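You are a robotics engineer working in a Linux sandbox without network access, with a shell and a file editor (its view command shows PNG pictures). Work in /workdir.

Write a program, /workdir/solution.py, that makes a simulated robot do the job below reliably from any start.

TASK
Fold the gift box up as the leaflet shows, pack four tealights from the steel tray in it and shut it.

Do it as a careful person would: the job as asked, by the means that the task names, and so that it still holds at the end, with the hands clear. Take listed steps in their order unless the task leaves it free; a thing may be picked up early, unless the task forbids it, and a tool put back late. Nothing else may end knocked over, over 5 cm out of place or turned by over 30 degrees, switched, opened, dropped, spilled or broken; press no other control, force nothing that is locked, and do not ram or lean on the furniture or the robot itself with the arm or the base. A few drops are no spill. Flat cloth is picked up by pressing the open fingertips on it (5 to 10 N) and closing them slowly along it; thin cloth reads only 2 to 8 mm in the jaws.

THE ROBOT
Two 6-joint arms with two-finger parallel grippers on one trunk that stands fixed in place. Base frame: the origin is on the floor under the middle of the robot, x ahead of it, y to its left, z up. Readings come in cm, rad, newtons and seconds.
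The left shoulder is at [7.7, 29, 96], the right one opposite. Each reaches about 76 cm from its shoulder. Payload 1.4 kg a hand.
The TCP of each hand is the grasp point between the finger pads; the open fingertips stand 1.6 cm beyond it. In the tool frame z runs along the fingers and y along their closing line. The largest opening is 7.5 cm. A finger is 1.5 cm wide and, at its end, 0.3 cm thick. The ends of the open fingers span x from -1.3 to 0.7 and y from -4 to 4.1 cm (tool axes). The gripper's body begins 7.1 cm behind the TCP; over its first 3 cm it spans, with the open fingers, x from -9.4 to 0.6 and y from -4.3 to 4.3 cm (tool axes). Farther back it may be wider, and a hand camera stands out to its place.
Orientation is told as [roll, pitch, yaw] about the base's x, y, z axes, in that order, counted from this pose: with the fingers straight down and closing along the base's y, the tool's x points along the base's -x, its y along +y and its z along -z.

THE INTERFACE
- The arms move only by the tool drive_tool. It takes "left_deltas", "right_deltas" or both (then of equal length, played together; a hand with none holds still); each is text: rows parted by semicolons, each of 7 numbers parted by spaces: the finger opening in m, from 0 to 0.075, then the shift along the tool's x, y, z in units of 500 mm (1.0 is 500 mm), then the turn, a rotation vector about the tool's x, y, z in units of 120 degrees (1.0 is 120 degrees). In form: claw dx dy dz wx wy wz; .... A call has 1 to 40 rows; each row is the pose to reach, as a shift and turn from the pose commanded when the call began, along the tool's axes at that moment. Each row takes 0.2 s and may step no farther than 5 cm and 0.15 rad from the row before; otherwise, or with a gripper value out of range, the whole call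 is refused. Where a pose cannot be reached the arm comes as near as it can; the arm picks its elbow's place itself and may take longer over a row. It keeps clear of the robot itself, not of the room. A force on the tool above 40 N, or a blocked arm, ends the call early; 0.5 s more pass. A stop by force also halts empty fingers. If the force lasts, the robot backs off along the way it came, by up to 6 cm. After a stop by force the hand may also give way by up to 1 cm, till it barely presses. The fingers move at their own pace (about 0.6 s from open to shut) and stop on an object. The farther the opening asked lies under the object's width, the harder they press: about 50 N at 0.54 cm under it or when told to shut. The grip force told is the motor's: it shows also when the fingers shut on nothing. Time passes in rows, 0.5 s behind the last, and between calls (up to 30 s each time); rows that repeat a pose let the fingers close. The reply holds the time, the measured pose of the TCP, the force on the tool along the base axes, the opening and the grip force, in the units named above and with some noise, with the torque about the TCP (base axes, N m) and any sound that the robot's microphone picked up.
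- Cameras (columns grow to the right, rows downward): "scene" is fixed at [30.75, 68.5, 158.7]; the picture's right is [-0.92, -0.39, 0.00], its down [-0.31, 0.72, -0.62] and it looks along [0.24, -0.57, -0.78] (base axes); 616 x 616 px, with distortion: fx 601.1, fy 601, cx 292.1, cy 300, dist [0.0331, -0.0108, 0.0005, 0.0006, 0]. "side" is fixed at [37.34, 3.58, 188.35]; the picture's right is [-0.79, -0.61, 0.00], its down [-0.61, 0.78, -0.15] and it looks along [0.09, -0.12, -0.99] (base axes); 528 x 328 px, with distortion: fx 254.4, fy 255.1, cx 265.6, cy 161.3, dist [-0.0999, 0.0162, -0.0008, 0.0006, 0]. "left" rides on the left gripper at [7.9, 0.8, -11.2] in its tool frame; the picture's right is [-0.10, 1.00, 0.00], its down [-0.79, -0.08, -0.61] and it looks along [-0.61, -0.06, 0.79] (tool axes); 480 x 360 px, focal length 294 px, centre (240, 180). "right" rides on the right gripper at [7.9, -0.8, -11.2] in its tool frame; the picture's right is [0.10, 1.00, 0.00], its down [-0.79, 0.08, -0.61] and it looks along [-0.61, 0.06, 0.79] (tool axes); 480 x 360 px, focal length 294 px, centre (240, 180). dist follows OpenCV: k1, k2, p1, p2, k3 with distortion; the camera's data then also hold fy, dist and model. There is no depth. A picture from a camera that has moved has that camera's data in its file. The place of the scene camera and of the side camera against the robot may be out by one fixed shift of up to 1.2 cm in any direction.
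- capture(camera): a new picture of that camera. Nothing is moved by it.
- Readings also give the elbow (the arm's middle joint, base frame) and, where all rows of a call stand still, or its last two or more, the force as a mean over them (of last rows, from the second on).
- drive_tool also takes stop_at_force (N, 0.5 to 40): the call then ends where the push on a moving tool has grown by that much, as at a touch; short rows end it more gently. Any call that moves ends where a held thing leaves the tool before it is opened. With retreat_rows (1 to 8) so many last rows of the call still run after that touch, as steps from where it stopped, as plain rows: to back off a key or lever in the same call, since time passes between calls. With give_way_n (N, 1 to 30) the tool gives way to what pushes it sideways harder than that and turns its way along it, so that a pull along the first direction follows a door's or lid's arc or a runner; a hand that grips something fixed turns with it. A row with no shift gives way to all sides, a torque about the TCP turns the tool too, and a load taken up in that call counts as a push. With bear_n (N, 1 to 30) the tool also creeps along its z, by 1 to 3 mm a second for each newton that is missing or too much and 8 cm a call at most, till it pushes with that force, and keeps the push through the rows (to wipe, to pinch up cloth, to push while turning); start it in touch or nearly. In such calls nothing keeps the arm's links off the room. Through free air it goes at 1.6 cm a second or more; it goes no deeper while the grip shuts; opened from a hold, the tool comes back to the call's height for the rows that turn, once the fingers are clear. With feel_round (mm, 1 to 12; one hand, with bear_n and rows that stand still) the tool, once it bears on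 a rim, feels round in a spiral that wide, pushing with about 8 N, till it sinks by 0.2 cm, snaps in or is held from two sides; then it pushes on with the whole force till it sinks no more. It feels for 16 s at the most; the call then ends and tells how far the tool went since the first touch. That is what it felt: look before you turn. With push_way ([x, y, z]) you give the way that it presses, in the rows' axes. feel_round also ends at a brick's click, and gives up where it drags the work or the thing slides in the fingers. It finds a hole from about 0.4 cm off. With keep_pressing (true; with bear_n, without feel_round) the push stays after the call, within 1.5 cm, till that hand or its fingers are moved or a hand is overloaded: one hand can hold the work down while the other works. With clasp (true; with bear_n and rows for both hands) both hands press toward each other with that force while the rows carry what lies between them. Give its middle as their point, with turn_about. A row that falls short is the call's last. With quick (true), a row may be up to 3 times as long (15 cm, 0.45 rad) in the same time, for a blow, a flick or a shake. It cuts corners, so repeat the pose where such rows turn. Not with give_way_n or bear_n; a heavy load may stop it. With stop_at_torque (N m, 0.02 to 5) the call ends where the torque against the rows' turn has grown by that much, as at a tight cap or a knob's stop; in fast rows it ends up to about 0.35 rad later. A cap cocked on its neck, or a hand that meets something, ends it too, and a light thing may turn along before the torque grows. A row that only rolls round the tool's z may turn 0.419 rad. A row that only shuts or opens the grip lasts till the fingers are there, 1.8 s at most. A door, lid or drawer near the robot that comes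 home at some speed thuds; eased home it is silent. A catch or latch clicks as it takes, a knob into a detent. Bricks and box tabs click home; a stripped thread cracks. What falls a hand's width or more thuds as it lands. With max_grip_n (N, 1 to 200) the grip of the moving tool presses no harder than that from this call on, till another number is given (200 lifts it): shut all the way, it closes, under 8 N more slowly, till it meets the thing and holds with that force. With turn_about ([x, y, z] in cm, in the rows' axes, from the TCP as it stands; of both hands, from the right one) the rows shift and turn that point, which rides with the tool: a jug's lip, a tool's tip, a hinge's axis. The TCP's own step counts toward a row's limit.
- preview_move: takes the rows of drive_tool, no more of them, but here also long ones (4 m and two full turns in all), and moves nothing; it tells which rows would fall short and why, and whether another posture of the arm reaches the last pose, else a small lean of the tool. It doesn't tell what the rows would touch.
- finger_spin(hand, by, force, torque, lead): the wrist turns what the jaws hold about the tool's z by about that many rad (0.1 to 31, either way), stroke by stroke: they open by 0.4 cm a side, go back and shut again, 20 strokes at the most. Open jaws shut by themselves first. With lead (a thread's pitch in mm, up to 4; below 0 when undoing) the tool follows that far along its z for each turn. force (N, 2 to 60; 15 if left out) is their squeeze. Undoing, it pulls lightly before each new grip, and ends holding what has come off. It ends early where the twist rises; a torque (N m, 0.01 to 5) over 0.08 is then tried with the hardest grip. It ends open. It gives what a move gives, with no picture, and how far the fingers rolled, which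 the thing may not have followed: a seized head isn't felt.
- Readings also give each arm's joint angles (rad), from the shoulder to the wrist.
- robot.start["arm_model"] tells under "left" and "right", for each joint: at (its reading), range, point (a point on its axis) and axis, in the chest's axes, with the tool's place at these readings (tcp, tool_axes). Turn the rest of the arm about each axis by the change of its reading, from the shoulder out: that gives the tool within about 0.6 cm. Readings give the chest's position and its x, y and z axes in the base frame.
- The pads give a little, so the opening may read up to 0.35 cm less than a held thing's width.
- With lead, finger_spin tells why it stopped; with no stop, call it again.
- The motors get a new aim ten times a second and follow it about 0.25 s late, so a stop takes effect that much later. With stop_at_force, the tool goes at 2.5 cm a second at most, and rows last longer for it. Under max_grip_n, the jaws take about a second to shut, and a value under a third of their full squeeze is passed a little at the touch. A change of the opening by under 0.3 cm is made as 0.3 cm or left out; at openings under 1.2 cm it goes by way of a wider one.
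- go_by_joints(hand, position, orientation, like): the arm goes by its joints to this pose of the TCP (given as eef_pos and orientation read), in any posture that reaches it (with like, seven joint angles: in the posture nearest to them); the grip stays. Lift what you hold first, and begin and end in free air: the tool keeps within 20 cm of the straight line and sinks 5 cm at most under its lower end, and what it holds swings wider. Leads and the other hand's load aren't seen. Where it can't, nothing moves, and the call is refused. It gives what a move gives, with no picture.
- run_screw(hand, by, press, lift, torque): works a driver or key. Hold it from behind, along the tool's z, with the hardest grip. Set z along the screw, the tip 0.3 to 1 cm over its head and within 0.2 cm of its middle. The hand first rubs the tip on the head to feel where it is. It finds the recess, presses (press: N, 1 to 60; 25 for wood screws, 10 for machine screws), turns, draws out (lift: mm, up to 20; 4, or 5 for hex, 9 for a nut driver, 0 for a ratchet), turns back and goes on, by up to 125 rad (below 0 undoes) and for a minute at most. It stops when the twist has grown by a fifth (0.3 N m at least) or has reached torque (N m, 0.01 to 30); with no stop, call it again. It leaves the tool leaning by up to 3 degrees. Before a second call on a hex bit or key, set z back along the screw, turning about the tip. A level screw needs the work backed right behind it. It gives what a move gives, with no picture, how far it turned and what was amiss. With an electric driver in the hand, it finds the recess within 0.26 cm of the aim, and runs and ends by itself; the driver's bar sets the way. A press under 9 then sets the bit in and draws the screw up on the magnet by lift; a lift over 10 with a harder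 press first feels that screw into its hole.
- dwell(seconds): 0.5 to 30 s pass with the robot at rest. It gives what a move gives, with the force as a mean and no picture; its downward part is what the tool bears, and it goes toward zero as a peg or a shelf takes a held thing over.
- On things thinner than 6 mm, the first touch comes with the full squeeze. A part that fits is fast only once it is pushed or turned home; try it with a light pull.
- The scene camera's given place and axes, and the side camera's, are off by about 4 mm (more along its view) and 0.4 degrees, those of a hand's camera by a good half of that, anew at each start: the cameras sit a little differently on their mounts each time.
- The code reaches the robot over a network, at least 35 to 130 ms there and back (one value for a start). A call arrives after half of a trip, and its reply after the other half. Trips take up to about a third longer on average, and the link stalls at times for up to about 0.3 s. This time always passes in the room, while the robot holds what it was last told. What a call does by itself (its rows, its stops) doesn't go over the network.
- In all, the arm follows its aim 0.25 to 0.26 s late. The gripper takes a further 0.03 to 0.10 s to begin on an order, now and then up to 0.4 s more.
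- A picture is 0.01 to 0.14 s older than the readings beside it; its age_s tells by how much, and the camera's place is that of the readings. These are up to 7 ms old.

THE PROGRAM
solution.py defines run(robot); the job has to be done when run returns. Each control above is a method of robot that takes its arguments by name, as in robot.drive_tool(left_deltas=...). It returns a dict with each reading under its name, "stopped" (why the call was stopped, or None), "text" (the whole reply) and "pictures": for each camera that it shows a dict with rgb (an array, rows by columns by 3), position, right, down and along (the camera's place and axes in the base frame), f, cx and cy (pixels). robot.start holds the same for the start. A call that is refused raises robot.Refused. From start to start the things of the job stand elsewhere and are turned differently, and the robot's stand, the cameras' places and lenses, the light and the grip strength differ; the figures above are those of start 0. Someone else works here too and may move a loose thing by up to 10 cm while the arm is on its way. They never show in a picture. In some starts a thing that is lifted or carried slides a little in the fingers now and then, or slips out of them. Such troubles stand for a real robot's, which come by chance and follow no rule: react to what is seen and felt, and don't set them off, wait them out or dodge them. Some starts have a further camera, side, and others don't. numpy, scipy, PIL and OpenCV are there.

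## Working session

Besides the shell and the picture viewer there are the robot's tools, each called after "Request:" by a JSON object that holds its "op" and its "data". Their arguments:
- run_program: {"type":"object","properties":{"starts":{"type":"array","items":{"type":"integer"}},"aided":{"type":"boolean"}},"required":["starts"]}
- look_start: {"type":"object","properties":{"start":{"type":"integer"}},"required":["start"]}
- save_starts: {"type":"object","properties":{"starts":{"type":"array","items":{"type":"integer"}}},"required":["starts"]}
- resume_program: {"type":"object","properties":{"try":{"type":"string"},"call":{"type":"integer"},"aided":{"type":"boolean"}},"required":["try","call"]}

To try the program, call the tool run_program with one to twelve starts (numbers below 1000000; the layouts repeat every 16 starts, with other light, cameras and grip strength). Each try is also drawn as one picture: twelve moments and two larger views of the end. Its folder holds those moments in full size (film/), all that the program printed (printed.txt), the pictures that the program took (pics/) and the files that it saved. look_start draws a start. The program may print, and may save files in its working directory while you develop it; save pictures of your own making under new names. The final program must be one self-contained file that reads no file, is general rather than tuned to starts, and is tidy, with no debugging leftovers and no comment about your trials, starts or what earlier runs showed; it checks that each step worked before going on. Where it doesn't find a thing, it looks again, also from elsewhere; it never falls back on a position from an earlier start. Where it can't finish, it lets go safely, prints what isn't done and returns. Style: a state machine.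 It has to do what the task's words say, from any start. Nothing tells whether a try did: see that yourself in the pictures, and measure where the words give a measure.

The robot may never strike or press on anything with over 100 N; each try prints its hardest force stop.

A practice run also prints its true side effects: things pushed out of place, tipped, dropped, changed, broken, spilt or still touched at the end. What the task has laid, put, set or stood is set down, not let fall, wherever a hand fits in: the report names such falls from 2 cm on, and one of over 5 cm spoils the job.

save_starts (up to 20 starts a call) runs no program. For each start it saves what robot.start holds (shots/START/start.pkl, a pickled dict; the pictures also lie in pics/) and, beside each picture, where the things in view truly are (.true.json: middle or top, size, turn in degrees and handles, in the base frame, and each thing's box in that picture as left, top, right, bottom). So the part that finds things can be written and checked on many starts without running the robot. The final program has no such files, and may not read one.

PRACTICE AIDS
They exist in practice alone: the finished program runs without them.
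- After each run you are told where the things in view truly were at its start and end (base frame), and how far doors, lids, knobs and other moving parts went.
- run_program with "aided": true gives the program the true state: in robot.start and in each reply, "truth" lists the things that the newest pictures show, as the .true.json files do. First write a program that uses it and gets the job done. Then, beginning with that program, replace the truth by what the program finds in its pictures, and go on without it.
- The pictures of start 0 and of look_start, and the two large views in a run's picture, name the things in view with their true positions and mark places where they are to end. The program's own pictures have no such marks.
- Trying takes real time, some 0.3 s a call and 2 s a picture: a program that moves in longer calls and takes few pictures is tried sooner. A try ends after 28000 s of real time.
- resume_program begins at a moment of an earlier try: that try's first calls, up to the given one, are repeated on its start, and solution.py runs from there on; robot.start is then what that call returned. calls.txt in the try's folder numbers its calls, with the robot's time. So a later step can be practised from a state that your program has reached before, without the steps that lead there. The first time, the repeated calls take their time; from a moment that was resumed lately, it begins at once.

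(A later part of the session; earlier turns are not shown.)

```bash
cd /workdir; ls; wc -l src/*.py dev.py solution.py; cat src/a_geometry.py src/b_box.py
```

```text
__pycache__
an1.py
an2.py
an3.py
an4.py
cam.py
dev.py
lib.py
mont.py
outline.py
pics
runs
shots
solution.py
src
start0
tab.py
v
vis.py
  152 src/a_geometry.py
  100 src/b_box.py
  127 src/c_pictures.py
  186 src/d_belief.py
  176 src/e_arms.py
   46 dev.py
   26 solution.py
  813 total
import cv2
import numpy as np
from scipy import ndimage
from scipy.spatial.transform import Rotation

# ---------------------------------------------------------------- geometry
# Lengths are in cm, forces in N; angles are in degrees unless they are joint angles.

HANDS = ("left", "right")
FINGERS_DOWN = np.diag([-1.0, 1.0, -1.0])


class Failed(Exception):
    """A step that cannot be finished."""


def rotation(vector):
    return cv2.Rodrigues(np.asarray(vector, float))[0]


def rotation_vector(matrix):
    return Rotation.from_matrix(matrix).as_rotvec()


def rx(degrees):
    return rotation([np.radians(degrees), 0, 0])


def ry(degrees):
    return rotation([0, np.radians(degrees), 0])


def rz(degrees):
    return rotation([0, 0, np.radians(degrees)])


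def sin(degrees):
    return np.sin(np.radians(degrees))


def cos(degrees):
    return np.cos(np.radians(degrees))


def wrap(degrees):
    return (degrees + 180) % 360 - 180


def pose(turn=None, place=(0, 0, 0)):
    m = np.eye(4)
    if turn is not None:
        m[:3, :3] = turn
    m[:3, 3] = place
    return m


def inverse(m):
    return pose(m[:3, :3].T, -m[:3, :3].T @ m[:3, 3])


def apply(m, points):
    return np.asarray(points, float) @ m[:3, :3].T + m[:3, 3]


def turn_about(vector, point):
    r = rotation(vector)
    return pose(r, point - r @ point)


def between(a, b, share):
    turn = rotation(share * rotation_vector(a[:3, :3].T @ b[:3, :3]))
    return pose(a[:3, :3] @ turn, a[:3, 3] + share * (b[:3, 3] - a[:3, 3]))


def apart(a, b):
    """Distance and angle (rad) between two poses."""
    return (np.linalg.norm(b[:3, 3] - a[:3, 3]),
            np.linalg.norm(rotation_vector(a[:3, :3].T @ b[:3, :3])))


def twists_at(axes, point):
    """Unit shifts along three axes (columns) and unit turns about them, through a point."""
    return np.block([[axes.T, np.zeros((3, 3))], [np.cross(point, axes.T), axes.T]])


def attitude(yaw, pitch=0.0, roll=0.0):
    """Tool axes. The fingers' sloping backs face `yaw`, the camera sits opposite;
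    a positive pitch leans the hand toward `yaw`, a positive roll toward `yaw` - 90."""
    return rz(yaw) @ ry(pitch) @ rx(roll) @ FINGERS_DOWN


# ---------------------------------------------------------------- arm kinematics

JOINTS = [0, 1, 3, 4, 5, 6]
TIP = pose(place=(0, 0, 1.6))  # the fingertips, seen from the TCP


class Chain:
    """Kinematics of one arm, up to the point between its fingertips."""

    def __init__(self, model, chest):
        self.zero = np.array(model["at"])[JOINTS]
        self.limits = np.array(model["range"])[JOINTS]
        self.points = apply(chest, np.array(model["point"])[JOINTS])
        axes = np.array(model["axis"])[JOINTS] @ chest[:3, :3].T
        self.axes = axes / np.linalg.norm(axes, axis=1)[:, None]
        tool = Rotation.from_matrix(np.array(model["tool_axes"]).T).as_matrix()
        self.home = chest @ pose(tool, model["tcp"]) @ TIP

    def forward(self, q):
        """The tip's pose, and a point on each joint's axis with that axis."""
        m, points, axes = np.eye(4), np.empty((6, 3)), np.empty((6, 3))
        for i in range(6):
            points[i] = m[:3, :3] @ self.points[i] + m[:3, 3]
            axes[i] = m[:3, :3] @ self.axes[i]
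            m = m @ turn_about(self.axes[i] * (q[i] - self.zero[i]), self.points[i])
        return m @ self.home, points, axes

    def tip(self, q):
        return self.forward(q)[0]

    def jacobian(self, q):
        m, points, axes = self.forward(q)
        return np.vstack([np.cross(axes, m[:3, 3] - points).T, axes.T])

    def guess(self, goal):
        offset = goal[:3, 3] - self.points[0]
        bearing = np.arctan2(offset[1], offset[0])
        fin = np.arctan2(-goal[1, 0], -goal[0, 0])
        roll = np.radians(wrap(np.degrees(fin - bearing)))
        return np.array([bearing, 0.7, 1.5, 0.9, 1.57, np.clip(roll, -2, 2)]) * [
            np.sign(self.axes[0][2]), 1, 1, 1, 1, -np.sign(self.axes[0][2])]

    def solve(self, goal, q, low, high):
        """Joint angles for a tip pose; at a joint's limit the place counts before the attitude."""
        weight = np.array([1, 1, 1, 4, 4, 4.0])
        q = np.clip(q, low, high)
        for _ in range(40):
            m, points, axes = self.forward(q)
            turn = cv2.Rodrigues(goal[:3, :3] @ m[:3, :3].T)[0].ravel()
            error = np.r_[goal[:3, 3] - m[:3, 3], turn] * weight
            jac = np.vstack([np.cross(axes, m[:3, 3] - points).T, axes.T]) * weight[:, None]
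            for _ in range(2):
                step = np.linalg.solve(jac.T @ jac + 0.05 * np.eye(6), jac.T @ error)
                held = ((q <= low) & (step < 0)) | ((q >= high) & (step > 0))
                if not held.any():
                    break
                jac[:, held] = 0
            if np.abs(step).max() < 2e-4:
                break
            q = np.clip(q + step * min(1, 0.3 / np.abs(step).max()), low, high)
        return q


# ---------------------------------------------------------------- the box's cut
# Box frame: origin under the middle of the floor, y toward the lid, z up.
# Panels of the +x side end in "+", their mirror images in "-".

CARD = 0.26
HALF_WIDTH, HALF_LENGTH, WALL = 8.15, 8.65, 4.77
EAR_CREASE, LID_CREASE, FLAP_CREASE, WING_CREASE = 8.32, 13.42, 29.72, 7.65


class Panel:
    """A convex piece of card, hinged on its parent; the outline lies in the flat blank."""

    def __init__(self, parent, pivot, axis, outline):
        self.parent = parent
        self.pivot = np.array([*pivot, CARD / 2])
        self.axis = np.array([*axis, 0.0])
        self.outline = np.array(outline, float)
        sides = np.roll(self.outline, -1, 0) - self.outline
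        outward = np.c_[sides[:, 1], -sides[:, 0], np.zeros(len(sides))]
        self.normals = np.vstack([outward, [0, 0, 1], [0, 0, -1]])
        self.levels = np.r_[(outward[:, :2] * self.outline).sum(1), CARD, 0]
        samples, tangents = [], []
        for corner, side in zip(self.outline, sides):
            length = np.linalg.norm(side)
            count = max(1, int(length / 0.55))
            samples += [[*(corner + side * (i + 0.5) / count), 0] for i in range(count)]
            tangents += [[*(side / length), 0]] * count
        self.samples, self.tangents = np.array(samples), np.array(tangents)


def cut_blank():
    def mirror(outline):
        return [(-x, y) for x, y in outline][::-1]

    def whole(half):
        return half + mirror(half)

    panels = {
        "floor": Panel(None, (0, 0), (1, 0), whole([(8.15, -8.65), (8.15, 8.65)])),
        "front": Panel("floor", (0, -8.65), (-1, 0), whole([(8.2, -13.42), (8.2, -8.65)])),
        "rim": Panel("front", (0, -13.42), (-1, 0), whole([(7.9, -14.1), (8.1, -13.42)])),
        "inner": Panel("rim", (0, -14.1), (-1, 0), whole([(7.55, -18.78), (7.85, -14.1)])),
        "back": Panel("floor", (0, 8.65), (1, 0), whole([(8.15, 8.65), (8.15, 13.42)])),
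        "lid": Panel("back", (0, 13.42), (1, 0), whole([(7.65, 13.42), (7.65, 29.72)])),
        "flap": Panel("lid", (0, 29.72), (1, 0), whole([(7.1, 29.72), (6.0, 33.55)])),
    }
    for s, tag in ((1, "+"), (-1, "-")):
        sided = list if s > 0 else mirror
        panels["side" + tag] = Panel("floor", (8.15 * s, 0), (0, -s), sided(
            [(8.15, -8.32), (12.9, -8.32), (12.9, 8.32), (8.15, 8.32)]))
        panels["front ear" + tag] = Panel("side" + tag, (0, -8.32), (-1, 0), sided(
            [(8.4, -14.3), (11.65, -14.3), (12.7, -12.3), (12.7, -8.32), (8.4, -8.32)]))
        panels["back ear" + tag] = Panel("side" + tag, (0, 8.32), (1, 0), sided(
            [(8.45, 8.32), (12.72, 8.32), (12.72, 11.9), (11.66, 13.78), (8.45, 13.78)]))
        panels["wing" + tag] = Panel("lid", (7.65 * s, 0), (0, -s), sided(
            [(7.65, 13.9), (8.95, 14.5), (10.0, 15.6), (10.85, 16.8), (11.66, 18.3),
             (11.66, 27.4), (7.65, 28.8)]))
    return panels


PANELS = cut_blank()
NAMES = list(PANELS)
HINGES = NAMES[1:]


def hangs_on(name, hinge):
    while name is not None and name != hinge:
        name = PANELS[name].parent
    return name is not None


MOVES_WITH = np.array([[hangs_on(name, hinge) for hinge in HINGES] for name in NAMES], float)


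def panel_poses(box, angles):
    poses = {}
    for name, panel in PANELS.items():
        if panel.parent is None:
            poses[name] = box
        else:
            fold = turn_about(panel.axis * np.radians(angles.get(name, 0.0)), panel.pivot)
            poses[name] = poses[panel.parent] @ fold
    return poses


def first_hits(poses, origin, directions):
    """For each ray the index of the first panel that it meets (or -1), and how far off."""
    depth, index = np.full(len(directions), 1e9), np.full(len(directions), -1)
    for i, (name, panel) in enumerate(PANELS.items()):
        local = inverse(poses[name])
        rate = directions @ local[:3, :3].T @ panel.normals.T
        rate[np.abs(rate) < 1e-9] = 1e-9
        crossing = (panel.levels - panel.normals @ apply(local, origin)) / rate
        enters = np.where(rate < 0, crossing, 0).max(1)
        leaves = np.where(rate > 0, crossing, 1e9).min(1)
        nearer = (enters < leaves) & (enters < depth)
        depth[nearer], index[nearer] = enters[nearer], i
    return index, depth
```

```bash
cd /workdir; cat src/c_pictures.py src/d_belief.py
```

```text
# ---------------------------------------------------------------- pictures

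class View:
    """A picture with its lens, and the arm readings that go with it."""

    def __init__(self, name, picture, joints, gaps):
        self.name, self.joints, self.gaps = name, joints, gaps
        self.rgb = picture["rgb"]
        axes = np.c_[picture["right"], picture["down"], picture["along"]]
        self.told = pose(Rotation.from_matrix(axes).as_matrix(), picture["position"])
        self.focal = np.array([picture["f"], picture.get("fy", picture["f"])])
        self.centre = np.array([picture["cx"], picture["cy"]]) - 0.5
        self.dist = picture.get("dist")
        light = np.log(cv2.GaussianBlur(self.rgb.astype(np.float32), (0, 0), 0.7) + 8)
        # Red over blue, red over green and brightness, all as logarithms.
        self.tones = np.dstack([light[..., 0] - light[..., 2], light[..., 0] - light[..., 1],
                                light.mean(-1)])
        self.card = self.card_tone()

    def card_tone(self):
        tones = self.tones.reshape(-1, 3)[::7]
        warm, red, bright = tones.T
        brown = (warm > 0.25) & (warm < 0.85) & (red > 0.08) & (red < 0.33) & (bright > 4.3)
        if brown.sum() < 30:
            return np.array([0.48, 0.18, 5.0])
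        tone = np.array([np.percentile(warm[brown], 70, method="nearest"), 0, 0])
        for _ in range(3):
            tone = np.median(tones[brown & (np.abs(warm - tone[0]) < 0.09)], 0)
        return tone

    def is_card(self, tones):
        warm, red, bright = np.moveaxis(tones - self.card, -1, 0)
        return (warm > -0.15) & (warm < 0.35) & (np.abs(red - 0.02) < 0.11) & (bright > -1.3)

    def distortion(self, xy):
        k1, k2, p1, p2, k3 = self.dist
        x, y = xy[..., 0], xy[..., 1]
        r = np.minimum(x * x + y * y, 3.0)
        gain = k1 * r + k2 * r ** 2 + k3 * r ** 3
        return np.stack([x * gain + 2 * p1 * x * y + p2 * (r + 2 * x * x),
                         y * gain + p1 * (r + 2 * y * y) + 2 * p2 * x * y], -1)

    def project(self, camera, points):
        local = apply(inverse(camera), points)
        xy = local[..., :2] / np.maximum(local[..., 2:], 1e-3)
        if self.dist is not None:
            xy = xy + self.distortion(xy)
        return np.where(local[..., 2:] > 1, xy * self.focal + self.centre, -1e4)

    def rays(self, camera, pixels):
        seen = xy = (np.asarray(pixels, float) - self.centre) / self.focal
        if self.dist is not None:
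            for _ in range(8):
                xy = seen - self.distortion(xy)
        return xy @ camera[:3, :2].T + camera[:3, 2]

    def inside(self, pixels, margin=4):
        size = np.array(self.rgb.shape[1::-1])
        return ((pixels > margin) & (pixels < size - 1 - margin)).all(-1)

    def sample(self, pixels):
        pixels = pixels.astype(np.float32)
        return cv2.remap(self.tones, pixels[..., 0], pixels[..., 1], cv2.INTER_LINEAR,
                         borderMode=cv2.BORDER_REPLICATE)

    def card_edges(self, camera, poses):
        """The card's edges that should show: points, pixels, outward normals in the picture,
        panel indices, and whether more card lies behind them."""
        parts = [(apply(poses[name], panel.samples), panel.tangents @ poses[name][:3, :3].T,
                  np.tile(poses[name][:3, 2], (len(panel.samples), 1)),
                  np.full(len(panel.samples), i)) for i, (name, panel) in enumerate(PANELS.items())]
        points, tangents, faces, index = (np.concatenate(part) for part in zip(*parts))
        sight = points - camera[:3, 3]
        from_above = (sight * faces).sum(1) < 0
        from_outside = (sight * np.cross(tangents, faces)).sum(1) < 0
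        points = points + faces * CARD * (from_above != from_outside)[:, None]
        pixels = self.project(camera, points)
        keep = self.inside(pixels)
        points, tangents, index, pixels, from_above = (
            a[keep] for a in (points, tangents, index, pixels, from_above))
        along = self.project(camera, points + 0.05 * tangents) - pixels
        along /= np.linalg.norm(along, axis=1)[:, None] + 1e-9
        normals = np.c_[-along[:, 1], along[:, 0]] * np.where(from_above, 1, -1)[:, None]
        probes = np.vstack([pixels + step * normals for step in (-1.0, 2.5, 5.0)])
        hit, depth = (a.reshape(3, -1)
                      for a in first_hits(poses, camera[:3, 3], self.rays(camera, probes)))
        free = (hit[1] < 0) & (hit[2] < 0)
        backed = (hit[1] >= 0) & (hit[2] >= 0) & (depth[1] > depth[0] + 2.0)
        keep = (hit[0] == index) & (free | backed)
        return points[keep], pixels[keep], normals[keep], index[keep], backed[keep]

    def find_edges(self, pixels, normals, backed, reach):
        """How far along its normal each edge is found, and whether it is found."""
        steps = np.arange(-reach - 3, reach + 3.01, 0.5)
        lines = pixels[:, None] + steps[:, None] * normals[:, None]
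        along = np.c_[-normals[:, 1], normals[:, 0]][:, None]
        tones = sum(self.sample(lines + k * along) for k in (-1.5, 0, 1.5)) / 3
        near = (tones[:, :-12] + tones[:, 2:-10]) / 2
        far = (tones[:, 12:] + tones[:, 10:-2]) / 2
        change = tones[:, 8:-4] - tones[:, 4:-8]
        steps = steps[6:-6]
        onto_table = (self.is_card(near) & (near[..., 0] - far[..., 0] > 0.1)
                      & (far[..., 2] > self.card[2] - 0.7))
        onto_card = self.is_card(near) & self.is_card(far)
        score = np.where(backed[:, None], onto_card * np.abs(change[..., 2]) * 1.4,
                         onto_table * (change[..., 2] - 0.8 * change[..., 0]))
        best = np.argmax(score * (1 - 0.4 * (steps / reach) ** 2), 1)
        peak = np.clip(best, 1, len(steps) - 2)
        a, b, c = (score[np.arange(len(pixels)), peak + k] for k in (-1, 0, 1))
        fine = np.clip(0.5 * (c - a) / np.maximum(2 * b - a - c, 1e-6), -0.5, 0.5)
        return steps[peak] + 0.5 * fine, (best == peak) & (b > 0.1)

    def find_fingertip(self, expected):
        """The end of a dark finger that enters the picture from below, or None."""
        left, top = np.round(expected).astype(int) - 16
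        bright = self.tones[top:top + 40, left:left + 33, 2]
        dark, ground = np.percentile(bright[-6:], 20), np.median(bright[:8])
        if ground - dark < 0.7 or bright[:5].min() < ground - 0.35:
            return None
        labels, _ = ndimage.label(np.exp(bright) < (np.exp(dark) + np.exp(ground)) / 2)
        rows, columns = np.nonzero(labels == np.bincount(labels[-1][labels[-1] > 0]).argmax())
        end = columns[rows <= rows.min() + 3]
        if np.ptp(end) > 13:
            return None
        return np.array([left + end.mean(), top + rows.min() - 0.5])


# ---------------------------------------------------------------- belief

class Belief:
    """An iterated Kalman filter over the box's place, its creases, the table's height,
    and the errors of the joint readings and of the cameras' mounts."""

    PLACE, TABLE, ANGLES, JITTER = slice(0, 3), 3, slice(4, 18), slice(18, 24)
    OFFSETS = {"left": slice(24, 30), "right": slice(30, 36)}
    MOUNTS = {"left": slice(36, 42), "right": slice(42, 48),
              "scene": slice(48, 54), "side": slice(54, 60)}
    JITTER_SPREAD = [0.1] * 3 + [0.004] * 3

    def __init__(self, chains):
        self.chains = chains
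        self.x = np.zeros(60)
        spread = np.zeros(60)
        spread[self.PLACE], spread[self.TABLE] = [2, 2, 0.05], 2.0
        spread[self.ANGLES], spread[self.JITTER] = 0.002, self.JITTER_SPREAD
        for hand in HANDS:
            spread[self.OFFSETS[hand]] = np.radians([1.0, 2.0, 2.5, 3.5, 2.0, 2.5])
            spread[self.MOUNTS[hand]] = [0.2, 0.2, 0.3] + [0.005] * 3
        for name in ("scene", "side"):
            spread[self.MOUNTS[name]] = [0.8, 0.8, 1.0] + [0.007] * 3
        self.cov = np.diag(spread ** 2)

    # -- what is believed

    @property
    def table(self):
        return self.x[self.TABLE]

    @property
    def box(self):
        return pose(rotation([0, 0, self.x[2]]), [self.x[0], self.x[1], self.table])

    @property
    def angles(self):
        return dict(zip(HINGES, np.degrees(self.x[self.ANGLES])))

    def poses(self):
        return panel_poses(self.box, self.angles)

    def doubt(self, hinge):
        i = self.ANGLES.start + HINGES.index(hinge)
        return np.degrees(np.sqrt(self.cov[i, i]))

    def offsets(self, hand):
        return self.x[self.OFFSETS[hand]]

    def camera(self, view):
        """The camera's pose, and how each unknown would move it."""
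        twists = np.zeros((len(self.x), 6))
        mount, jitter = self.x[self.MOUNTS[view.name]], self.x[self.JITTER]
        camera = view.told @ pose(rotation(mount[3:]), mount[:3])
        if view.name in HANDS:
            chain, q = self.chains[view.name], view.joints[view.name]
            tip, points, axes = chain.forward(q + self.offsets(view.name))
            camera = tip @ pose(rotation(jitter[3:]), jitter[:3]) @ inverse(chain.tip(q)) @ camera
            twists[self.OFFSETS[view.name]] = np.c_[np.cross(points, axes), axes]
            twists[self.JITTER] = twists_at(tip[:3, :3], tip[:3, 3])
        twists[self.MOUNTS[view.name]] = twists_at(camera[:3, :3], camera[:3, 3])
        return camera, twists

    # -- what is expected after a deed

    def reset(self, index, value, spread):
        self.x[index] = value
        self.cov[index, :] = self.cov[:, index] = 0
        index = np.arange(len(self.x))[index]
        self.cov[index, index] = np.square(spread)

    def expect_angle(self, hinge, degrees, spread):
        self.reset(self.ANGLES.start + HINGES.index(hinge), np.radians(degrees), np.radians(spread))

    def expect_shift(self, spread, degrees, box=None):
        if box is not None:
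            self.x[self.PLACE] = box[0, 3], box[1, 3], np.arctan2(box[1, 0], box[0, 0])
        self.cov[:3, :3] += np.diag([spread, spread, np.radians(degrees)]) ** 2

    # -- what is measured

    def measure(self, jacobian, residual, noise):
        jacobian = np.atleast_2d(jacobian)
        total = jacobian @ self.cov @ jacobian.T + noise ** 2 * np.eye(len(jacobian))
        gain = np.linalg.solve(total, jacobian @ self.cov).T
        self.x += gain @ np.atleast_1d(residual)
        self.cov -= gain @ jacobian @ self.cov
        self.cov = (self.cov + self.cov.T) / 2

    def see_fingertips(self, view):
        """The hand's own fingertips show how its camera sits."""
        half = view.gaps[view.name] / 2
        for y in ([0.0] if half < 0.05 else [-half - 0.17, half + 0.17] if half > 2 else []):
            tip = self.chains[view.name].tip(view.joints[view.name])
            corner = apply(tip, [0.62, y, -0.1])
            mount = self.x[self.MOUNTS[view.name]]

            def pixel(m):
                return view.project(view.told @ pose(rotation(m[3:]), m[:3]), corner)

            found = view.find_fingertip(pixel(mount))
            if found is not None:
                jacobian = np.zeros((2, len(self.x)))
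                jacobian[:, self.MOUNTS[view.name]] = np.transpose(
                    [(pixel(mount + 1e-3 * e) - pixel(mount)) / 1e-3 for e in np.eye(6)])
                self.measure(jacobian, found - pixel(mount), 1.5)

    def hidden(self, view, camera, points):
        """Which points lie behind an arm, or behind the viewing hand's own fingers."""
        hidden = np.zeros(len(points), bool)
        sight = points - camera[:3, 3]
        for hand in HANDS:
            if hand == view.name:
                continue
            centres, radii = arm_spheres(self.chains[hand], view.joints[hand] + self.offsets(hand))
            centres = centres - camera[:3, 3]
            share = np.clip(sight @ centres.T / (sight ** 2).sum(1)[:, None], 0, 1)
            miss = np.linalg.norm(sight[:, None] * share[..., None] - centres, axis=2)
            hidden |= (miss < radii).any(1)
        return hidden

    def edge_rows(self, view):
        """The edges that should show, with how each unknown would move them in the picture."""
        camera, camera_twists = self.camera(view)
        poses = self.poses()
        edges = view.card_edges(camera, poses)
        clear = ~self.hidden(view, camera, edges[0])
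        points, pixels, normals, index, backed = (a[clear] for a in edges)
        slope = np.stack([((view.project(camera, points + 0.01 * e) - pixels) * normals).sum(1)
                          for e in np.eye(3)], 1) / 0.01
        lever = np.c_[slope, np.cross(points, slope)]
        jacobian = -lever @ camera_twists.T
        jacobian[:, :4] = lever @ twists_at(np.eye(3), self.box[:3, 3])[[0, 1, 5, 2]].T
        axes = np.array([poses[h][:3, :3] @ PANELS[h].axis for h in HINGES])
        pivots = np.array([apply(poses[h], PANELS[h].pivot) for h in HINGES])
        jacobian[:, self.ANGLES] = lever @ np.c_[np.cross(pivots, axes), axes].T * MOVES_WITH[index]
        noise = np.hypot(1.0, 0.15 * np.linalg.norm(slope, axis=1)) * np.where(backed, 1.5, 1)
        return pixels, normals, index, backed, jacobian, noise

    def see(self, view):
        """Fit the card's edges in a picture. Returns, per panel, the edge points that agree
        with the fit and those that should show."""
        if view.name in HANDS:
            self.see_fingertips(view)
        self.reset(self.JITTER, 0, self.JITTER_SPREAD)
        prior, information, cov = self.x.copy(), np.linalg.inv(self.cov), self.cov
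        for widest in (45, 32, 22, 15, 10, 7, 5, 3, 3):
            pixels, normals, index, backed, jacobian, noise = self.edge_rows(view)
            if len(pixels) < 6:
                self.x = prior
                return np.zeros(len(NAMES)), np.zeros(len(NAMES))
            doubt = np.sqrt(((jacobian @ self.cov) * jacobian).sum(1))
            reach = int(np.clip(3 * np.percentile(doubt, 90), 3, widest))
            offsets, found = view.find_edges(pixels, normals, backed, reach)
            found &= np.abs(offsets) < 3 * doubt + 3
            width = np.minimum(3 * doubt + 3, reach)
            step = np.zeros(len(prior))
            for share in (1, 0.6, 0.4, 0.3):
                miss = offsets - jacobian @ step
                weight = (found / (1 + (miss / (share * width)) ** 2) ** 2
                          / np.maximum(noise, width / 3) ** 2)
                cov = np.linalg.inv(information + jacobian.T @ (jacobian * weight[:, None]))
                step = cov @ (jacobian.T @ (weight * offsets) - information @ (self.x - prior))
            self.x += step
        self.cov = (cov + cov.T) / 2
        agree = found & (np.abs(offsets - jacobian @ step) < 1.5)
        return (np.bincount(index[agree], minlength=len(NAMES)),
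                np.bincount(index, minlength=len(NAMES)))


# Spheres that cover the hand: x, y, z from the fingertips, and a radius.
HAND_SPHERES = np.array([
    (-0.5, 0, -1, 1.3), (-1.5, 0, -3.5, 2.5), (-2, 0, -7, 3.5), (-6.5, 0, -7, 3.5),
    (-2, 3, -9, 3), (-2, -3, -9, 3), (-7, 3, -9, 3), (-7, -3, -9, 3),
    (-4.4, 0, -13, 3.5), (-4.4, 0, -17, 3.8), (2, 0, -12.8, 1.2), (5, 0, -12.8, 1.2),
    (7.9, 0, -12.8, 2.2)])


def arm_spheres(chain, q):
    tip, points, _ = chain.forward(q)
    links = [a + (b - a) * share for a, b in zip(points[1:4], points[2:5])
             for share in np.linspace(0, 1, 6)]
    return (np.vstack([apply(tip, HAND_SPHERES[:, :3]), links]),
            np.r_[HAND_SPHERES[:, 3], np.full(len(links), 4.5)])
```

```bash
cd /workdir; cat src/e_arms.py dev.py solution.py
```

```text
# ---------------------------------------------------------------- moving the arms

STIFFNESS = np.array([80, 80, 80, 12, 10, 10.0])  # of the joints, N m per rad
DEAD_BAND = np.array([0.006, 0.024, 0.016, 0.026, 0.019, 0.016])  # from their friction, rad


class Stop:
    """A place on a hand's way: the tip's pose, the opening and the force to push with."""

    def __init__(self, tip, gap=None, force=(0, 0, 0), speed=2.5):
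        self.tip, self.gap, self.force, self.speed = tip, gap, np.array(force, float), speed


class Arm:
    """Turns ways of the true fingertips into commands that allow for the joints' offsets,
    friction and softness."""

    def __init__(self, hand, chain, belief, reply):
        self.hand, self.chain, self.belief = hand, chain, belief
        self.read(reply)
        self.command = chain.tip(self.joints)
        self.aim, self.lead = self.joints.copy(), np.zeros(6)
        self.gap, self.force = self.opening, np.zeros(3)

    def read(self, reply):
        self.joints = np.array(reply[self.hand + "_joint angles"])[JOINTS]
        self.opening = reply[self.hand + "_finger_gap"]
        self.squeeze = reply[self.hand + "_grip_force"]

    @property
    def tip(self):
        return self.chain.tip(self.joints + self.belief.offsets(self.hand))

    @property
    def aimed_tip(self):
        return self.chain.tip(self.aim + self.belief.offsets(self.hand))

    def solve(self, tip, near=None):
        """The joint readings at which the true fingertips stand at a pose."""
        offsets = self.belief.offsets(self.hand)
        low, high = self.chain.limits.T + offsets + [[0.06], [-0.06]]
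        low[2] = max(low[2], 0.5)
        start = self.chain.guess(tip) if near is None else near + offsets
        return self.chain.solve(tip, start, low, high) - offsets

    def shortfall(self, tip):
        return apart(tip, self.chain.tip(self.solve(tip) + self.belief.offsets(self.hand)))

    def steps(self, stops):
        """Joint aims, openings and forces, one for each row."""
        tip, q, gap, force, steps = self.aimed_tip, self.aim, self.gap, self.force, []
        for stop in stops:
            end_gap = gap if stop.gap is None else stop.gap
            distance, angle = apart(tip, stop.tip)
            count = int(np.ceil(max(distance / stop.speed, angle / min(0.13, 0.1 * stop.speed),
                                    abs(end_gap - gap) / 2.5, 0.1) - 0.05))
            for i in range(1, count + 1):
                share = i / count
                q = self.solve(between(tip, stop.tip, share), q)
                steps.append((q, gap + share * (end_gap - gap), force + share * (stop.force - force)))
            tip, gap, force = stop.tip, end_gap, stop.force
        return steps

    def command_for(self, q, lead, force):
        torque = self.chain.jacobian(q)[:3].T @ force / 100
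        low, high = self.chain.limits.T + [[0.005], [-0.005]]
        return self.chain.tip(np.clip(q + lead + torque / STIFFNESS, low, high))

    def commands(self, steps):
        """Lead each joint by its dead band in the way that it goes."""
        rows = []
        for q, gap, force in steps:
            rate = np.clip((q - self.aim) / 0.003, -1, 1)
            self.lead = rate * DEAD_BAND + (1 - np.abs(rate)) * self.lead * 0.7
            self.aim, self.gap, self.force = q, gap, force
            rows.append((self.command_for(q, self.lead, force), gap))
        return rows

    def correction(self):
        """A row that takes up what the joints still lack of their aims."""
        lack = self.aim - self.joints
        onward = np.sign(lack) * np.maximum(np.sign(lack) * self.lead + np.abs(lack), DEAD_BAND)
        self.lead = np.where(np.abs(lack) > 0.003, np.clip(onward, -2 * DEAD_BAND, 2 * DEAD_BAND),
                             0.5 * self.lead)
        return [(self.command_for(self.aim, self.lead, self.force), self.gap)]


class Stopped(Exception):
    """A move that the robot cut short."""


class Body:
    """The robot: both arms and the cameras."""

    def __init__(self, robot):
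        self.robot = robot
        start = robot.start
        chest = pose(np.array(start["chest axes"]).T, start["chest position"])
        chains = {hand: Chain(start["arm_model"][hand], chest) for hand in HANDS}
        self.belief = Belief(chains)
        self.arms = {hand: Arm(hand, chains[hand], self.belief, start) for hand in HANDS}
        self.fixed_cameras = [name for name in start["pictures"] if name not in HANDS]
        self.heard = ""

    def call(self, control, **arguments):
        reply = getattr(self.robot, control)(**arguments)
        if "left_joint angles" in reply:
            for arm in self.arms.values():
                arm.read(reply)
        self.heard += "".join(line for line in reply["text"].split("\n") if "sound" in line)
        return reply

    def view(self, name):
        picture = self.call("capture", camera=name)["pictures"][name]
        return View(name, picture, {hand: arm.joints for hand, arm in self.arms.items()},
                    {hand: arm.opening for hand, arm in self.arms.items()})

    def wait(self, seconds):
        self.call("dwell", seconds=seconds)

    def play(self, rows, **options):
        """Send rows (tip pose, opening) for one hand or both, split where they step too far."""
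        length = max(len(r) for r in rows.values())
        rows = {hand: r + r[-1:] * (length - len(r)) for hand, r in rows.items()}
        last = {hand: self.arms[hand].command for hand in rows}
        fine = {hand: [] for hand in rows}
        to_tcp = inverse(TIP)
        for i in range(length):
            spans = [apart(last[hand] @ to_tcp, rows[hand][i][0] @ to_tcp) for hand in rows]
            parts = int(max(max(d / 4.7, a / 0.147) for d, a in spans)) + 1
            for hand in rows:
                tip, gap = rows[hand][i]
                fine[hand] += [(between(last[hand], tip, (k + 1) / parts), gap) for k in range(parts)]
                last[hand] = tip
        for first in range(0, len(next(iter(fine.values()))), 40):
            texts = {}
            for hand, all_rows in fine.items():
                origin, lines = inverse(self.arms[hand].command @ to_tcp), []
                for tip, gap in all_rows[first:first + 40]:
                    delta = origin @ tip @ to_tcp
                    numbers = np.r_[np.clip(gap, 0, 7.5) / 100, delta[:3, 3] / 50,
                                    rotation_vector(delta[:3, :3]) / np.radians(120)]
                    lines.append(" ".join(f"{n:.6f}" for n in numbers))
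                    self.arms[hand].command = tip
                texts[hand + "_deltas"] = "; ".join(lines)
            reply = self.call("drive_tool", **texts, **options)
            if reply["stopped"]:
                raise Stopped(reply["stopped"])

    def move(self, hand, *stops, **options):
        self.move_both({hand: stops}, **options)

    def move_both(self, ways, **options):
        self.play({hand: self.arms[hand].commands(self.arms[hand].steps(stops))
                   for hand, stops in ways.items()}, **options)

    def settle(self, hand, tolerance=0.2, tries=3):
        """Bring a hand that is in free air to where it was sent."""
        arm = self.arms[hand]
        for _ in range(tries):
            if apart(arm.tip, arm.aimed_tip)[0] < tolerance:
                break
            self.play({hand: arm.correction()})

    def swing(self, hand, tip):
        """Go by the joints; this also makes the robot's own aim known again."""
        arm = self.arms[hand]
        q = arm.solve(tip)
        command = arm.chain.tip(q)
        tcp = command @ inverse(TIP)
        self.call("go_by_joints", hand=hand, position=tcp[:3, 3].tolist(),
                  orientation=Rotation.from_matrix(tcp[:3, :3] @ FINGERS_DOWN).as_euler("xyz").tolist(),
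                  like=np.insert(q, 2, 0).tolist())
        arm.command, arm.aim, arm.lead, arm.force = command, q, np.zeros(6), np.zeros(3)
"""Development helpers (not part of the solution)."""
import glob, pickle, os, sys
SRC=''.join(open(f).read() for f in sorted(glob.glob('/workdir/src/*.py')))
exec(compile(SRC,'/workdir/v/all.py','exec'),globals())
open('/workdir/v/all.py','w').write(SRC)
np.set_printoptions(linewidth=220,suppress=True,precision=2)
TRUE={'front wall':'front','wall top':'rim','inner wall':'inner','back wall':'back','lid':'lid','lid flap':'flap','right side':'side+','left side':'side-','right front ear':'front ear+','left front ear':'front ear-','right back ear':'back ear+','left back ear':'back ear-','right lid wing':'wing+','left lid wing':'wing-'}
def short(n): return n.replace('front ear','fe').replace('back ear','be').replace('side','s').replace('wing','w')
class Spy:
    """Wraps the robot: counts calls, keeps the truth."""
    def __init__(s,robot,n=0):
        s.r=robot; s.start=robot.start; s.Refused=robot.Refused; s.n=n; s.truth={}; s.lights=[]; s.last=robot.start; s.note(robot.start)
    def note(s,r):
        if 't' in r: s.last=r
        for t in r.get('truth') or []: s.truth[t['name']]=dict(t,n=s.n)
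        if r.get('truth'): s.lights=[t for t in r['truth'] if t['name']=='tealight']
        txt=[l for l in r.get('text','').split('\n') if any(w in l for w in('short','sound','stop','clear'))]
        if txt or r.get('stopped'): print('   [%d] !!'%s.n,r.get('stopped'),txt)
    def __getattr__(s,k):
        def f(**a):
            s.n+=1; r=getattr(s.r,k)(**a); s.note(r); return r
        return f
    def angles(s): return ' '.join('%s=%.0f%s'%(short(TRUE[n[9:]]),t['now'],'' if t['n']==s.n else '?') for n,t in sorted(s.truth.items()) if 'now' in t and abs(t['now'])>1)
    def box(s):
        b=s.truth.get('gift box'); return '' if not b else '%s %.0f tilt %s'%(b['centre'],b['yaw'],b['tilt'])
def draw(belief,view,k=1):
    im=cv2.resize(view.rgb[:,:,::-1],None,fx=k,fy=k,interpolation=cv2.INTER_CUBIC).copy()
    pix,nor,idx,backed,_,_=belief.edge_rows(view)
    if len(pix):
        off,ok=view.find_edges(pix,nor,backed,3); ok&=np.abs(off)<1.5
        for a,c,o in zip(pix,backed,ok): cv2.circle(im,tuple(((a+.5)*k*8).astype(int)-4),9,((255,0,0) if c else (0,160,0)) if o else (0,0,255),-1,cv2.LINE_AA,3)
    return im
def say(body,hand,tag=''):
    a=body.arms[hand]; I=inverse(body.belief.box); p=(I@a.tip)[:3,3]; d=(I@a.aimed_tip)[:3,3]; spy=body.robot
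    r=np.degrees(I[:3,:3]@rotation_vector(a.tip[:3,:3]@a.aimed_tip[:3,:3].T))
    print('[%d] %-12s %s tip %s err %s rot %s gap %.2f | %s | %s'%(spy.n,tag,hand[0],p,p-d,np.round(r),a.opening,spy.angles(),spy.box()))
def look(body,name,tag='',k=1):
    v=body.view(name); b=body.belief; ag,sh=b.see(v)
    cv2.imwrite('fit_%03d_%s.png'%(body.robot.n,name),draw(b,v,k))
    print('[%d] look %s %s %d/%d box %s %.1f table %.2f | %s'%(body.robot.n,name,tag,ag.sum(),sh.sum(),b.x[:2],np.degrees(b.x[2]),b.table,' '.join('%s=%.0f~%.0f'%(short(h),a,b.doubt(h)) for h,a in b.angles.items() if abs(a)>2)))
    return v
def save(obj,body,name):
    r=body.robot; body.robot=None
    pickle.dump((obj,body,r.n,r.truth),open(name+'.pkl','wb')); body.robot=r; print('CHECKPOINT',name,'call',r.n)
def restore(path,robot):
    obj,body,n,truth=pickle.load(open(path,'rb')); body.robot=Spy(robot,n); body.robot.truth={**truth,**body.robot.truth}; return obj,body
import sys; sys.path.insert(0,'/workdir')
from dev import *
def run(robot):
    spy=Spy(robot); b=Body(spy); be=b.belief; t=spy.truth['gift box']
    be.x[:4]=[*t['centre'][:2],np.radians(t['yaw']),74]; be.reset(3,74,0.1)
    L,R=HANDS
    def S(p,yaw,pitch=0,roll=0,gap=None,F=(0,0,0),v=2.5): return Stop(be.box@pose(attitude(yaw,pitch,roll),p),gap,be.box[:3,:3]@F,v)
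    b.swing(L,S([0,-3,14],150,10).tip); b.swing(R,S([0,22,14],230,10).tip)
    look(b,'scene'); look(b,R); look(b,L)
    b.move_both({L:[S([-10,-8,12],200,15,gap=0)],R:[S([0,12,12],270,-10)]}); look(b,L); look(b,R)
    b.move_both({L:[S([-12,-3,8],180,10)],R:[S([-1,3,5],230,-35,gap=0)]}); look(b,L); look(b,R)
    print(np.degrees(be.offsets(L)),np.degrees(be.offsets(R)),be.x[36:48])
    b.move(R,S([-2,1,1],230,-35)); say(b,R); b.settle(R); say(b,R)
    b.move(R,S([-2,1,0.26],230,-35,v=0.5),S([-2,1,0.26],230,-35,F=(0,0,-10))); say(b,R)
    b.move(L,S([-14.3,-2,1],180)); say(b,L); b.settle(L); say(b,L)
    b.move(L,S([-14.3,-2,0],180,v=0.5),S([-14.3,-2,0],180,F=(0,0,-1))); say(b,L)
    b.move(L,S([-13.6,-2,0],180,F=(1,0,-0.5),v=0.3),S([-13.6,-2,0],180,F=(3,0,0))); say(b,L,'pre')
    b.view('side'); save(None,b,'pre')
    def arc(a,N=3,r=4.75): return S([-8.15-0.7-r*cos(a),-2,r*sin(a)],180,F=(N*cos(a)+0.5*sin(a),0,-N*sin(a)+0.5*cos(a)),v=0.4)
    for a in (5,10,20,30,45): b.move(L,arc(a)); say(b,L,'a=%d'%a)
    b.view(L)
    for x in (-10.5,-9,-7.5,-6): b.move(L,S([x,-2,3.0],180,F=(1,0,0),v=0.5)); say(b,L,'x=%.1f'%x)
    b.view(L); b.view(R); b.view('side')
    for x in (-7,-8,-9,-10,-11,-14): b.move(L,S([x,-2,3.0],180,v=0.5)); say(b,L,'x=%.1f'%x)
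    b.wait(3); say(b,L,'wait'); b.wait(20); say(b,L,'wait20')
    b.view(L)
```

```bash
cd /workdir; cat runs/007_start4/printed.txt; ls runs/007_start4 runs/007_start4/pics; cat runs/007_start4/calls.txt | cut -c1-150 | head -50
```

```text
[3] look scene  159/195 box [35.55 14.24] -171.8 table 74.01 | 
[4] look right  160/213 box [37.35 14.6 ] -171.5 table 74.02 | 
[5] look left  98/157 box [37.35 14.35] -171.5 table 74.03 | 
[7] look left  71/77 box [36.99 14.37] -171.3 table 74.03 | 
[8] look right  135/186 box [36.98 14.29] -171.3 table 74.03 | 
[10] look left  70/73 box [37.09 14.2 ] -171.3 table 74.03 | 
[11] look right  90/100 box [37.22 13.91] -171.0 table 74.02 | 
[ 0.08  0.4  -0.82 -2.32  0.42 -0.67] [ 0.64 -1.    2.39 -6.77 -0.57 -0.8 ] [ 0.08 -0.15 -0.03  0.    0.    0.    0.19 -0.06 -0.   -0.    0.    0.  ]
[12]              r tip [-1.6   1.29  0.67] err [ 0.4   0.29 -0.33] rot [ 0. -1.  0.] gap 0.00 |  | [36.0, 14.0, 74.2] -172 tilt 0
[15]              r tip [-1.77  1.25  0.82] err [ 0.23  0.25 -0.18] rot [ 0. -1.  0.] gap 0.00 |  | [36.0, 14.0, 74.2] -172 tilt 0
[16]              r tip [-1.84  1.27  0.42] err [0.15 0.27 0.16] rot [ 1. -0.  0.] gap 0.00 |  | [36.0, 14.0, 74.1] -172 tilt 0
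[17]              l tip [-13.72  -2.43   0.97] err [ 0.58 -0.43 -0.03] rot [-0. -1.  0.] gap 0.00 |  | [36.0, 14.0, 74.1] -172 tilt 0
[19]              l tip [-14.39  -1.97   0.96] err [-0.09  0.03 -0.04] rot [ 0.  0. -0.] gap 0.00 |  | [36.0, 14.0, 74.1] -172 tilt 0
[20]              l tip [-14.35  -1.98   0.17] err [-0.05  0.02  0.17] rot [ 0.  0. -0.] gap 0.00 |  | [36.0, 14.0, 74.1] -172 tilt 0
[21] pre          l tip [-13.68  -2.1   -0.09] err [-0.08 -0.1  -0.09] rot [ 0. -0.  0.] gap 0.00 |  | [36.0, 14.0, 74.1] -172 tilt 0
CHECKPOINT pre call 22
[23] a=5          l tip [-13.47  -2.19  -0.05] err [ 0.12 -0.19 -0.46] rot [-0. -1.  0.] gap 0.00 |  | [36.0, 14.0, 74.1] -172 tilt 0
[24] a=10         l tip [-13.44  -2.2    0.02] err [ 0.09 -0.2  -0.8 ] rot [-0. -1.  0.] gap 0.00 | s-=1 | [36.0, 14.0, 74.1] -172 tilt 0
[25] a=20         l tip [-10.87  -2.8    0.67] err [ 2.44 -0.8  -0.96] rot [-2. -5. -0.] gap 0.00 | s-=1 | [36.0, 14.0, 74.1] -172 tilt 0
[26] a=30         l tip [-10.54  -2.82   1.3 ] err [ 2.42 -0.82 -1.08] rot [-2. -6. -0.] gap 0.00 | s-=1 | [36.0, 14.0, 74.1] -172 tilt 0
[27] a=45         l tip [-10.1   -2.76   1.94] err [ 2.11 -0.76 -1.42] rot [-2. -5. -0.] gap 0.00 | s-=1 | [36.0, 14.0, 74.1] -172 tilt 0
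[29] x=-10.5      l tip [-9.53 -2.41  2.27] err [ 0.97 -0.41 -0.73] rot [-1. -2.  0.] gap 0.00 | s-=1 | [36.0, 14.0, 74.1] -172 tilt 0
[30] x=-9.0       l tip [-8.04 -2.32  2.28] err [ 0.96 -0.32 -0.72] rot [-1. -2.  0.] gap 0.00 | s-=1 | [36.0, 14.0, 74.1] -172 tilt 0
[31] x=-7.5       l tip [-6.57 -2.31  2.38] err [ 0.93 -0.31 -0.62] rot [-1. -2.  0.] gap 0.00 | s-=1 | [36.0, 14.0, 74.1] -172 tilt 0
[32] x=-6.0       l tip [-6.4  -2.19  2.34] err [-0.4  -0.19 -0.66] rot [0. 0. 1.] gap 0.00 | s-=1 | [36.0, 14.0, 74.1] -172 tilt 0
[36] x=-7.0       l tip [-7.36 -2.13  3.24] err [-0.36 -0.13  0.24] rot [0. 0. 0.] gap 0.00 | s-=1 | [36.0, 14.0, 74.1] -172 tilt 0
[37] x=-8.0       l tip [-7.9  -2.    3.15] err [ 0.1  -0.    0.15] rot [-0.  0. -0.] gap 0.00 | s-=1 | [36.0, 14.0, 74.1] -172 tilt 0
[38] x=-9.0       l tip [-9.   -1.94  3.23] err [-0.    0.06  0.23] rot [ 0.  0. -0.] gap 0.00 | s-=1 | [36.0, 14.0, 74.1] -172 tilt 0
[39] x=-10.0      l tip [-9.99 -1.96  3.2 ] err [0.01 0.04 0.2 ] rot [-0.  0. -0.] gap 0.00 | s-=1 | [36.0, 14.0, 74.1] -172 tilt 0
[40] x=-11.0      l tip [-10.96  -1.9    3.13] err [0.04 0.1  0.13] rot [-0.  0. -0.] gap 0.00 | s-=1 | [36.0, 14.0, 74.1] -172 tilt 0
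[41] x=-14.0      l tip [-13.92  -1.95   3.24] err [0.08 0.05 0.24] rot [-0.  0. -0.] gap 0.00 | s-=1 | [36.0, 14.0, 74.1] -172 tilt 0
[42] wait         l tip [-13.84  -2.09   3.26] err [ 0.16 -0.09  0.26] rot [-0.  0. -0.] gap 0.00 | s-=1 | [36.0, 14.0, 74.1] -172 tilt 0
[43] wait20       l tip [-13.93  -2.16   3.15] err [ 0.07 -0.16  0.15] rot [-0.  0. -0.] gap 0.00 | s-=1 | [36.1, 14.1, 74.1] -172 tilt 0
runs/007_start4:
calls.txt
film
film.png
fit_003_scene.png
fit_004_right.png
fit_005_left.png
fit_007_left.png
fit_008_right.png
fit_010_left.png
fit_011_right.png
pics
pre.pkl
printed.txt
solution.py

runs/007_start4/pics:
000_left.json
000_left.png
000_right.json
000_right.png
000_scene.json
000_scene.png
000_side.json
000_side.png
003_scene.json
003_scene.png
004_right.json
004_right.png
005_left.json
005_left.png
007_left.json
007_left.png
008_right.json
008_right.png
011_left.json
011_left.png
012_right.json
012_right.png
025_side.json
025_side.png
032_left.json
032_left.png
038_left.json
038_left.png
039_right.json
039_right.png
040_side.json
040_side.png
052_left.json
052_left.png
1 1.1 s go_by_joints
2 2.5 s go_by_joints
3 2.6 s capture
4 2.9 s capture
5 3.1 s capture
6 5.5 s drive_tool
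7 5.6 s capture
8 5.8 s capture
9 8.1 s drive_tool
10 8.2 s capture
11 8.4 s capture
12 9.5 s drive_tool
13 10.4 s drive_tool
14 11.2 s drive_tool
15 12.0 s drive_tool
16 13.5 s drive_tool
17 14.7 s drive_tool
18 15.5 s drive_tool
19 16.4 s drive_tool
20 17.6 s drive_tool
21 19.1 s drive_tool
22 19.2 s capture
23 20.0 s drive_tool
24 20.8 s drive_tool
25 22.1 s drive_tool
26 23.3 s drive_tool
27 24.8 s drive_tool
28 24.9 s capture
29 26.3 s drive_tool
30 27.5 s drive_tool
31 28.8 s drive_tool
32 30.0 s drive_tool
33 30.1 s capture
34 30.3 s capture
35 30.4 s capture
36 31.4 s drive_tool
37 32.5 s drive_tool
38 33.5 s drive_tool
39 34.5 s drive_tool
40 35.6 s drive_tool
41 37.4 s drive_tool
42 41.0 s dwell
43 61.6 s dwell
44 61.8 s capture
```

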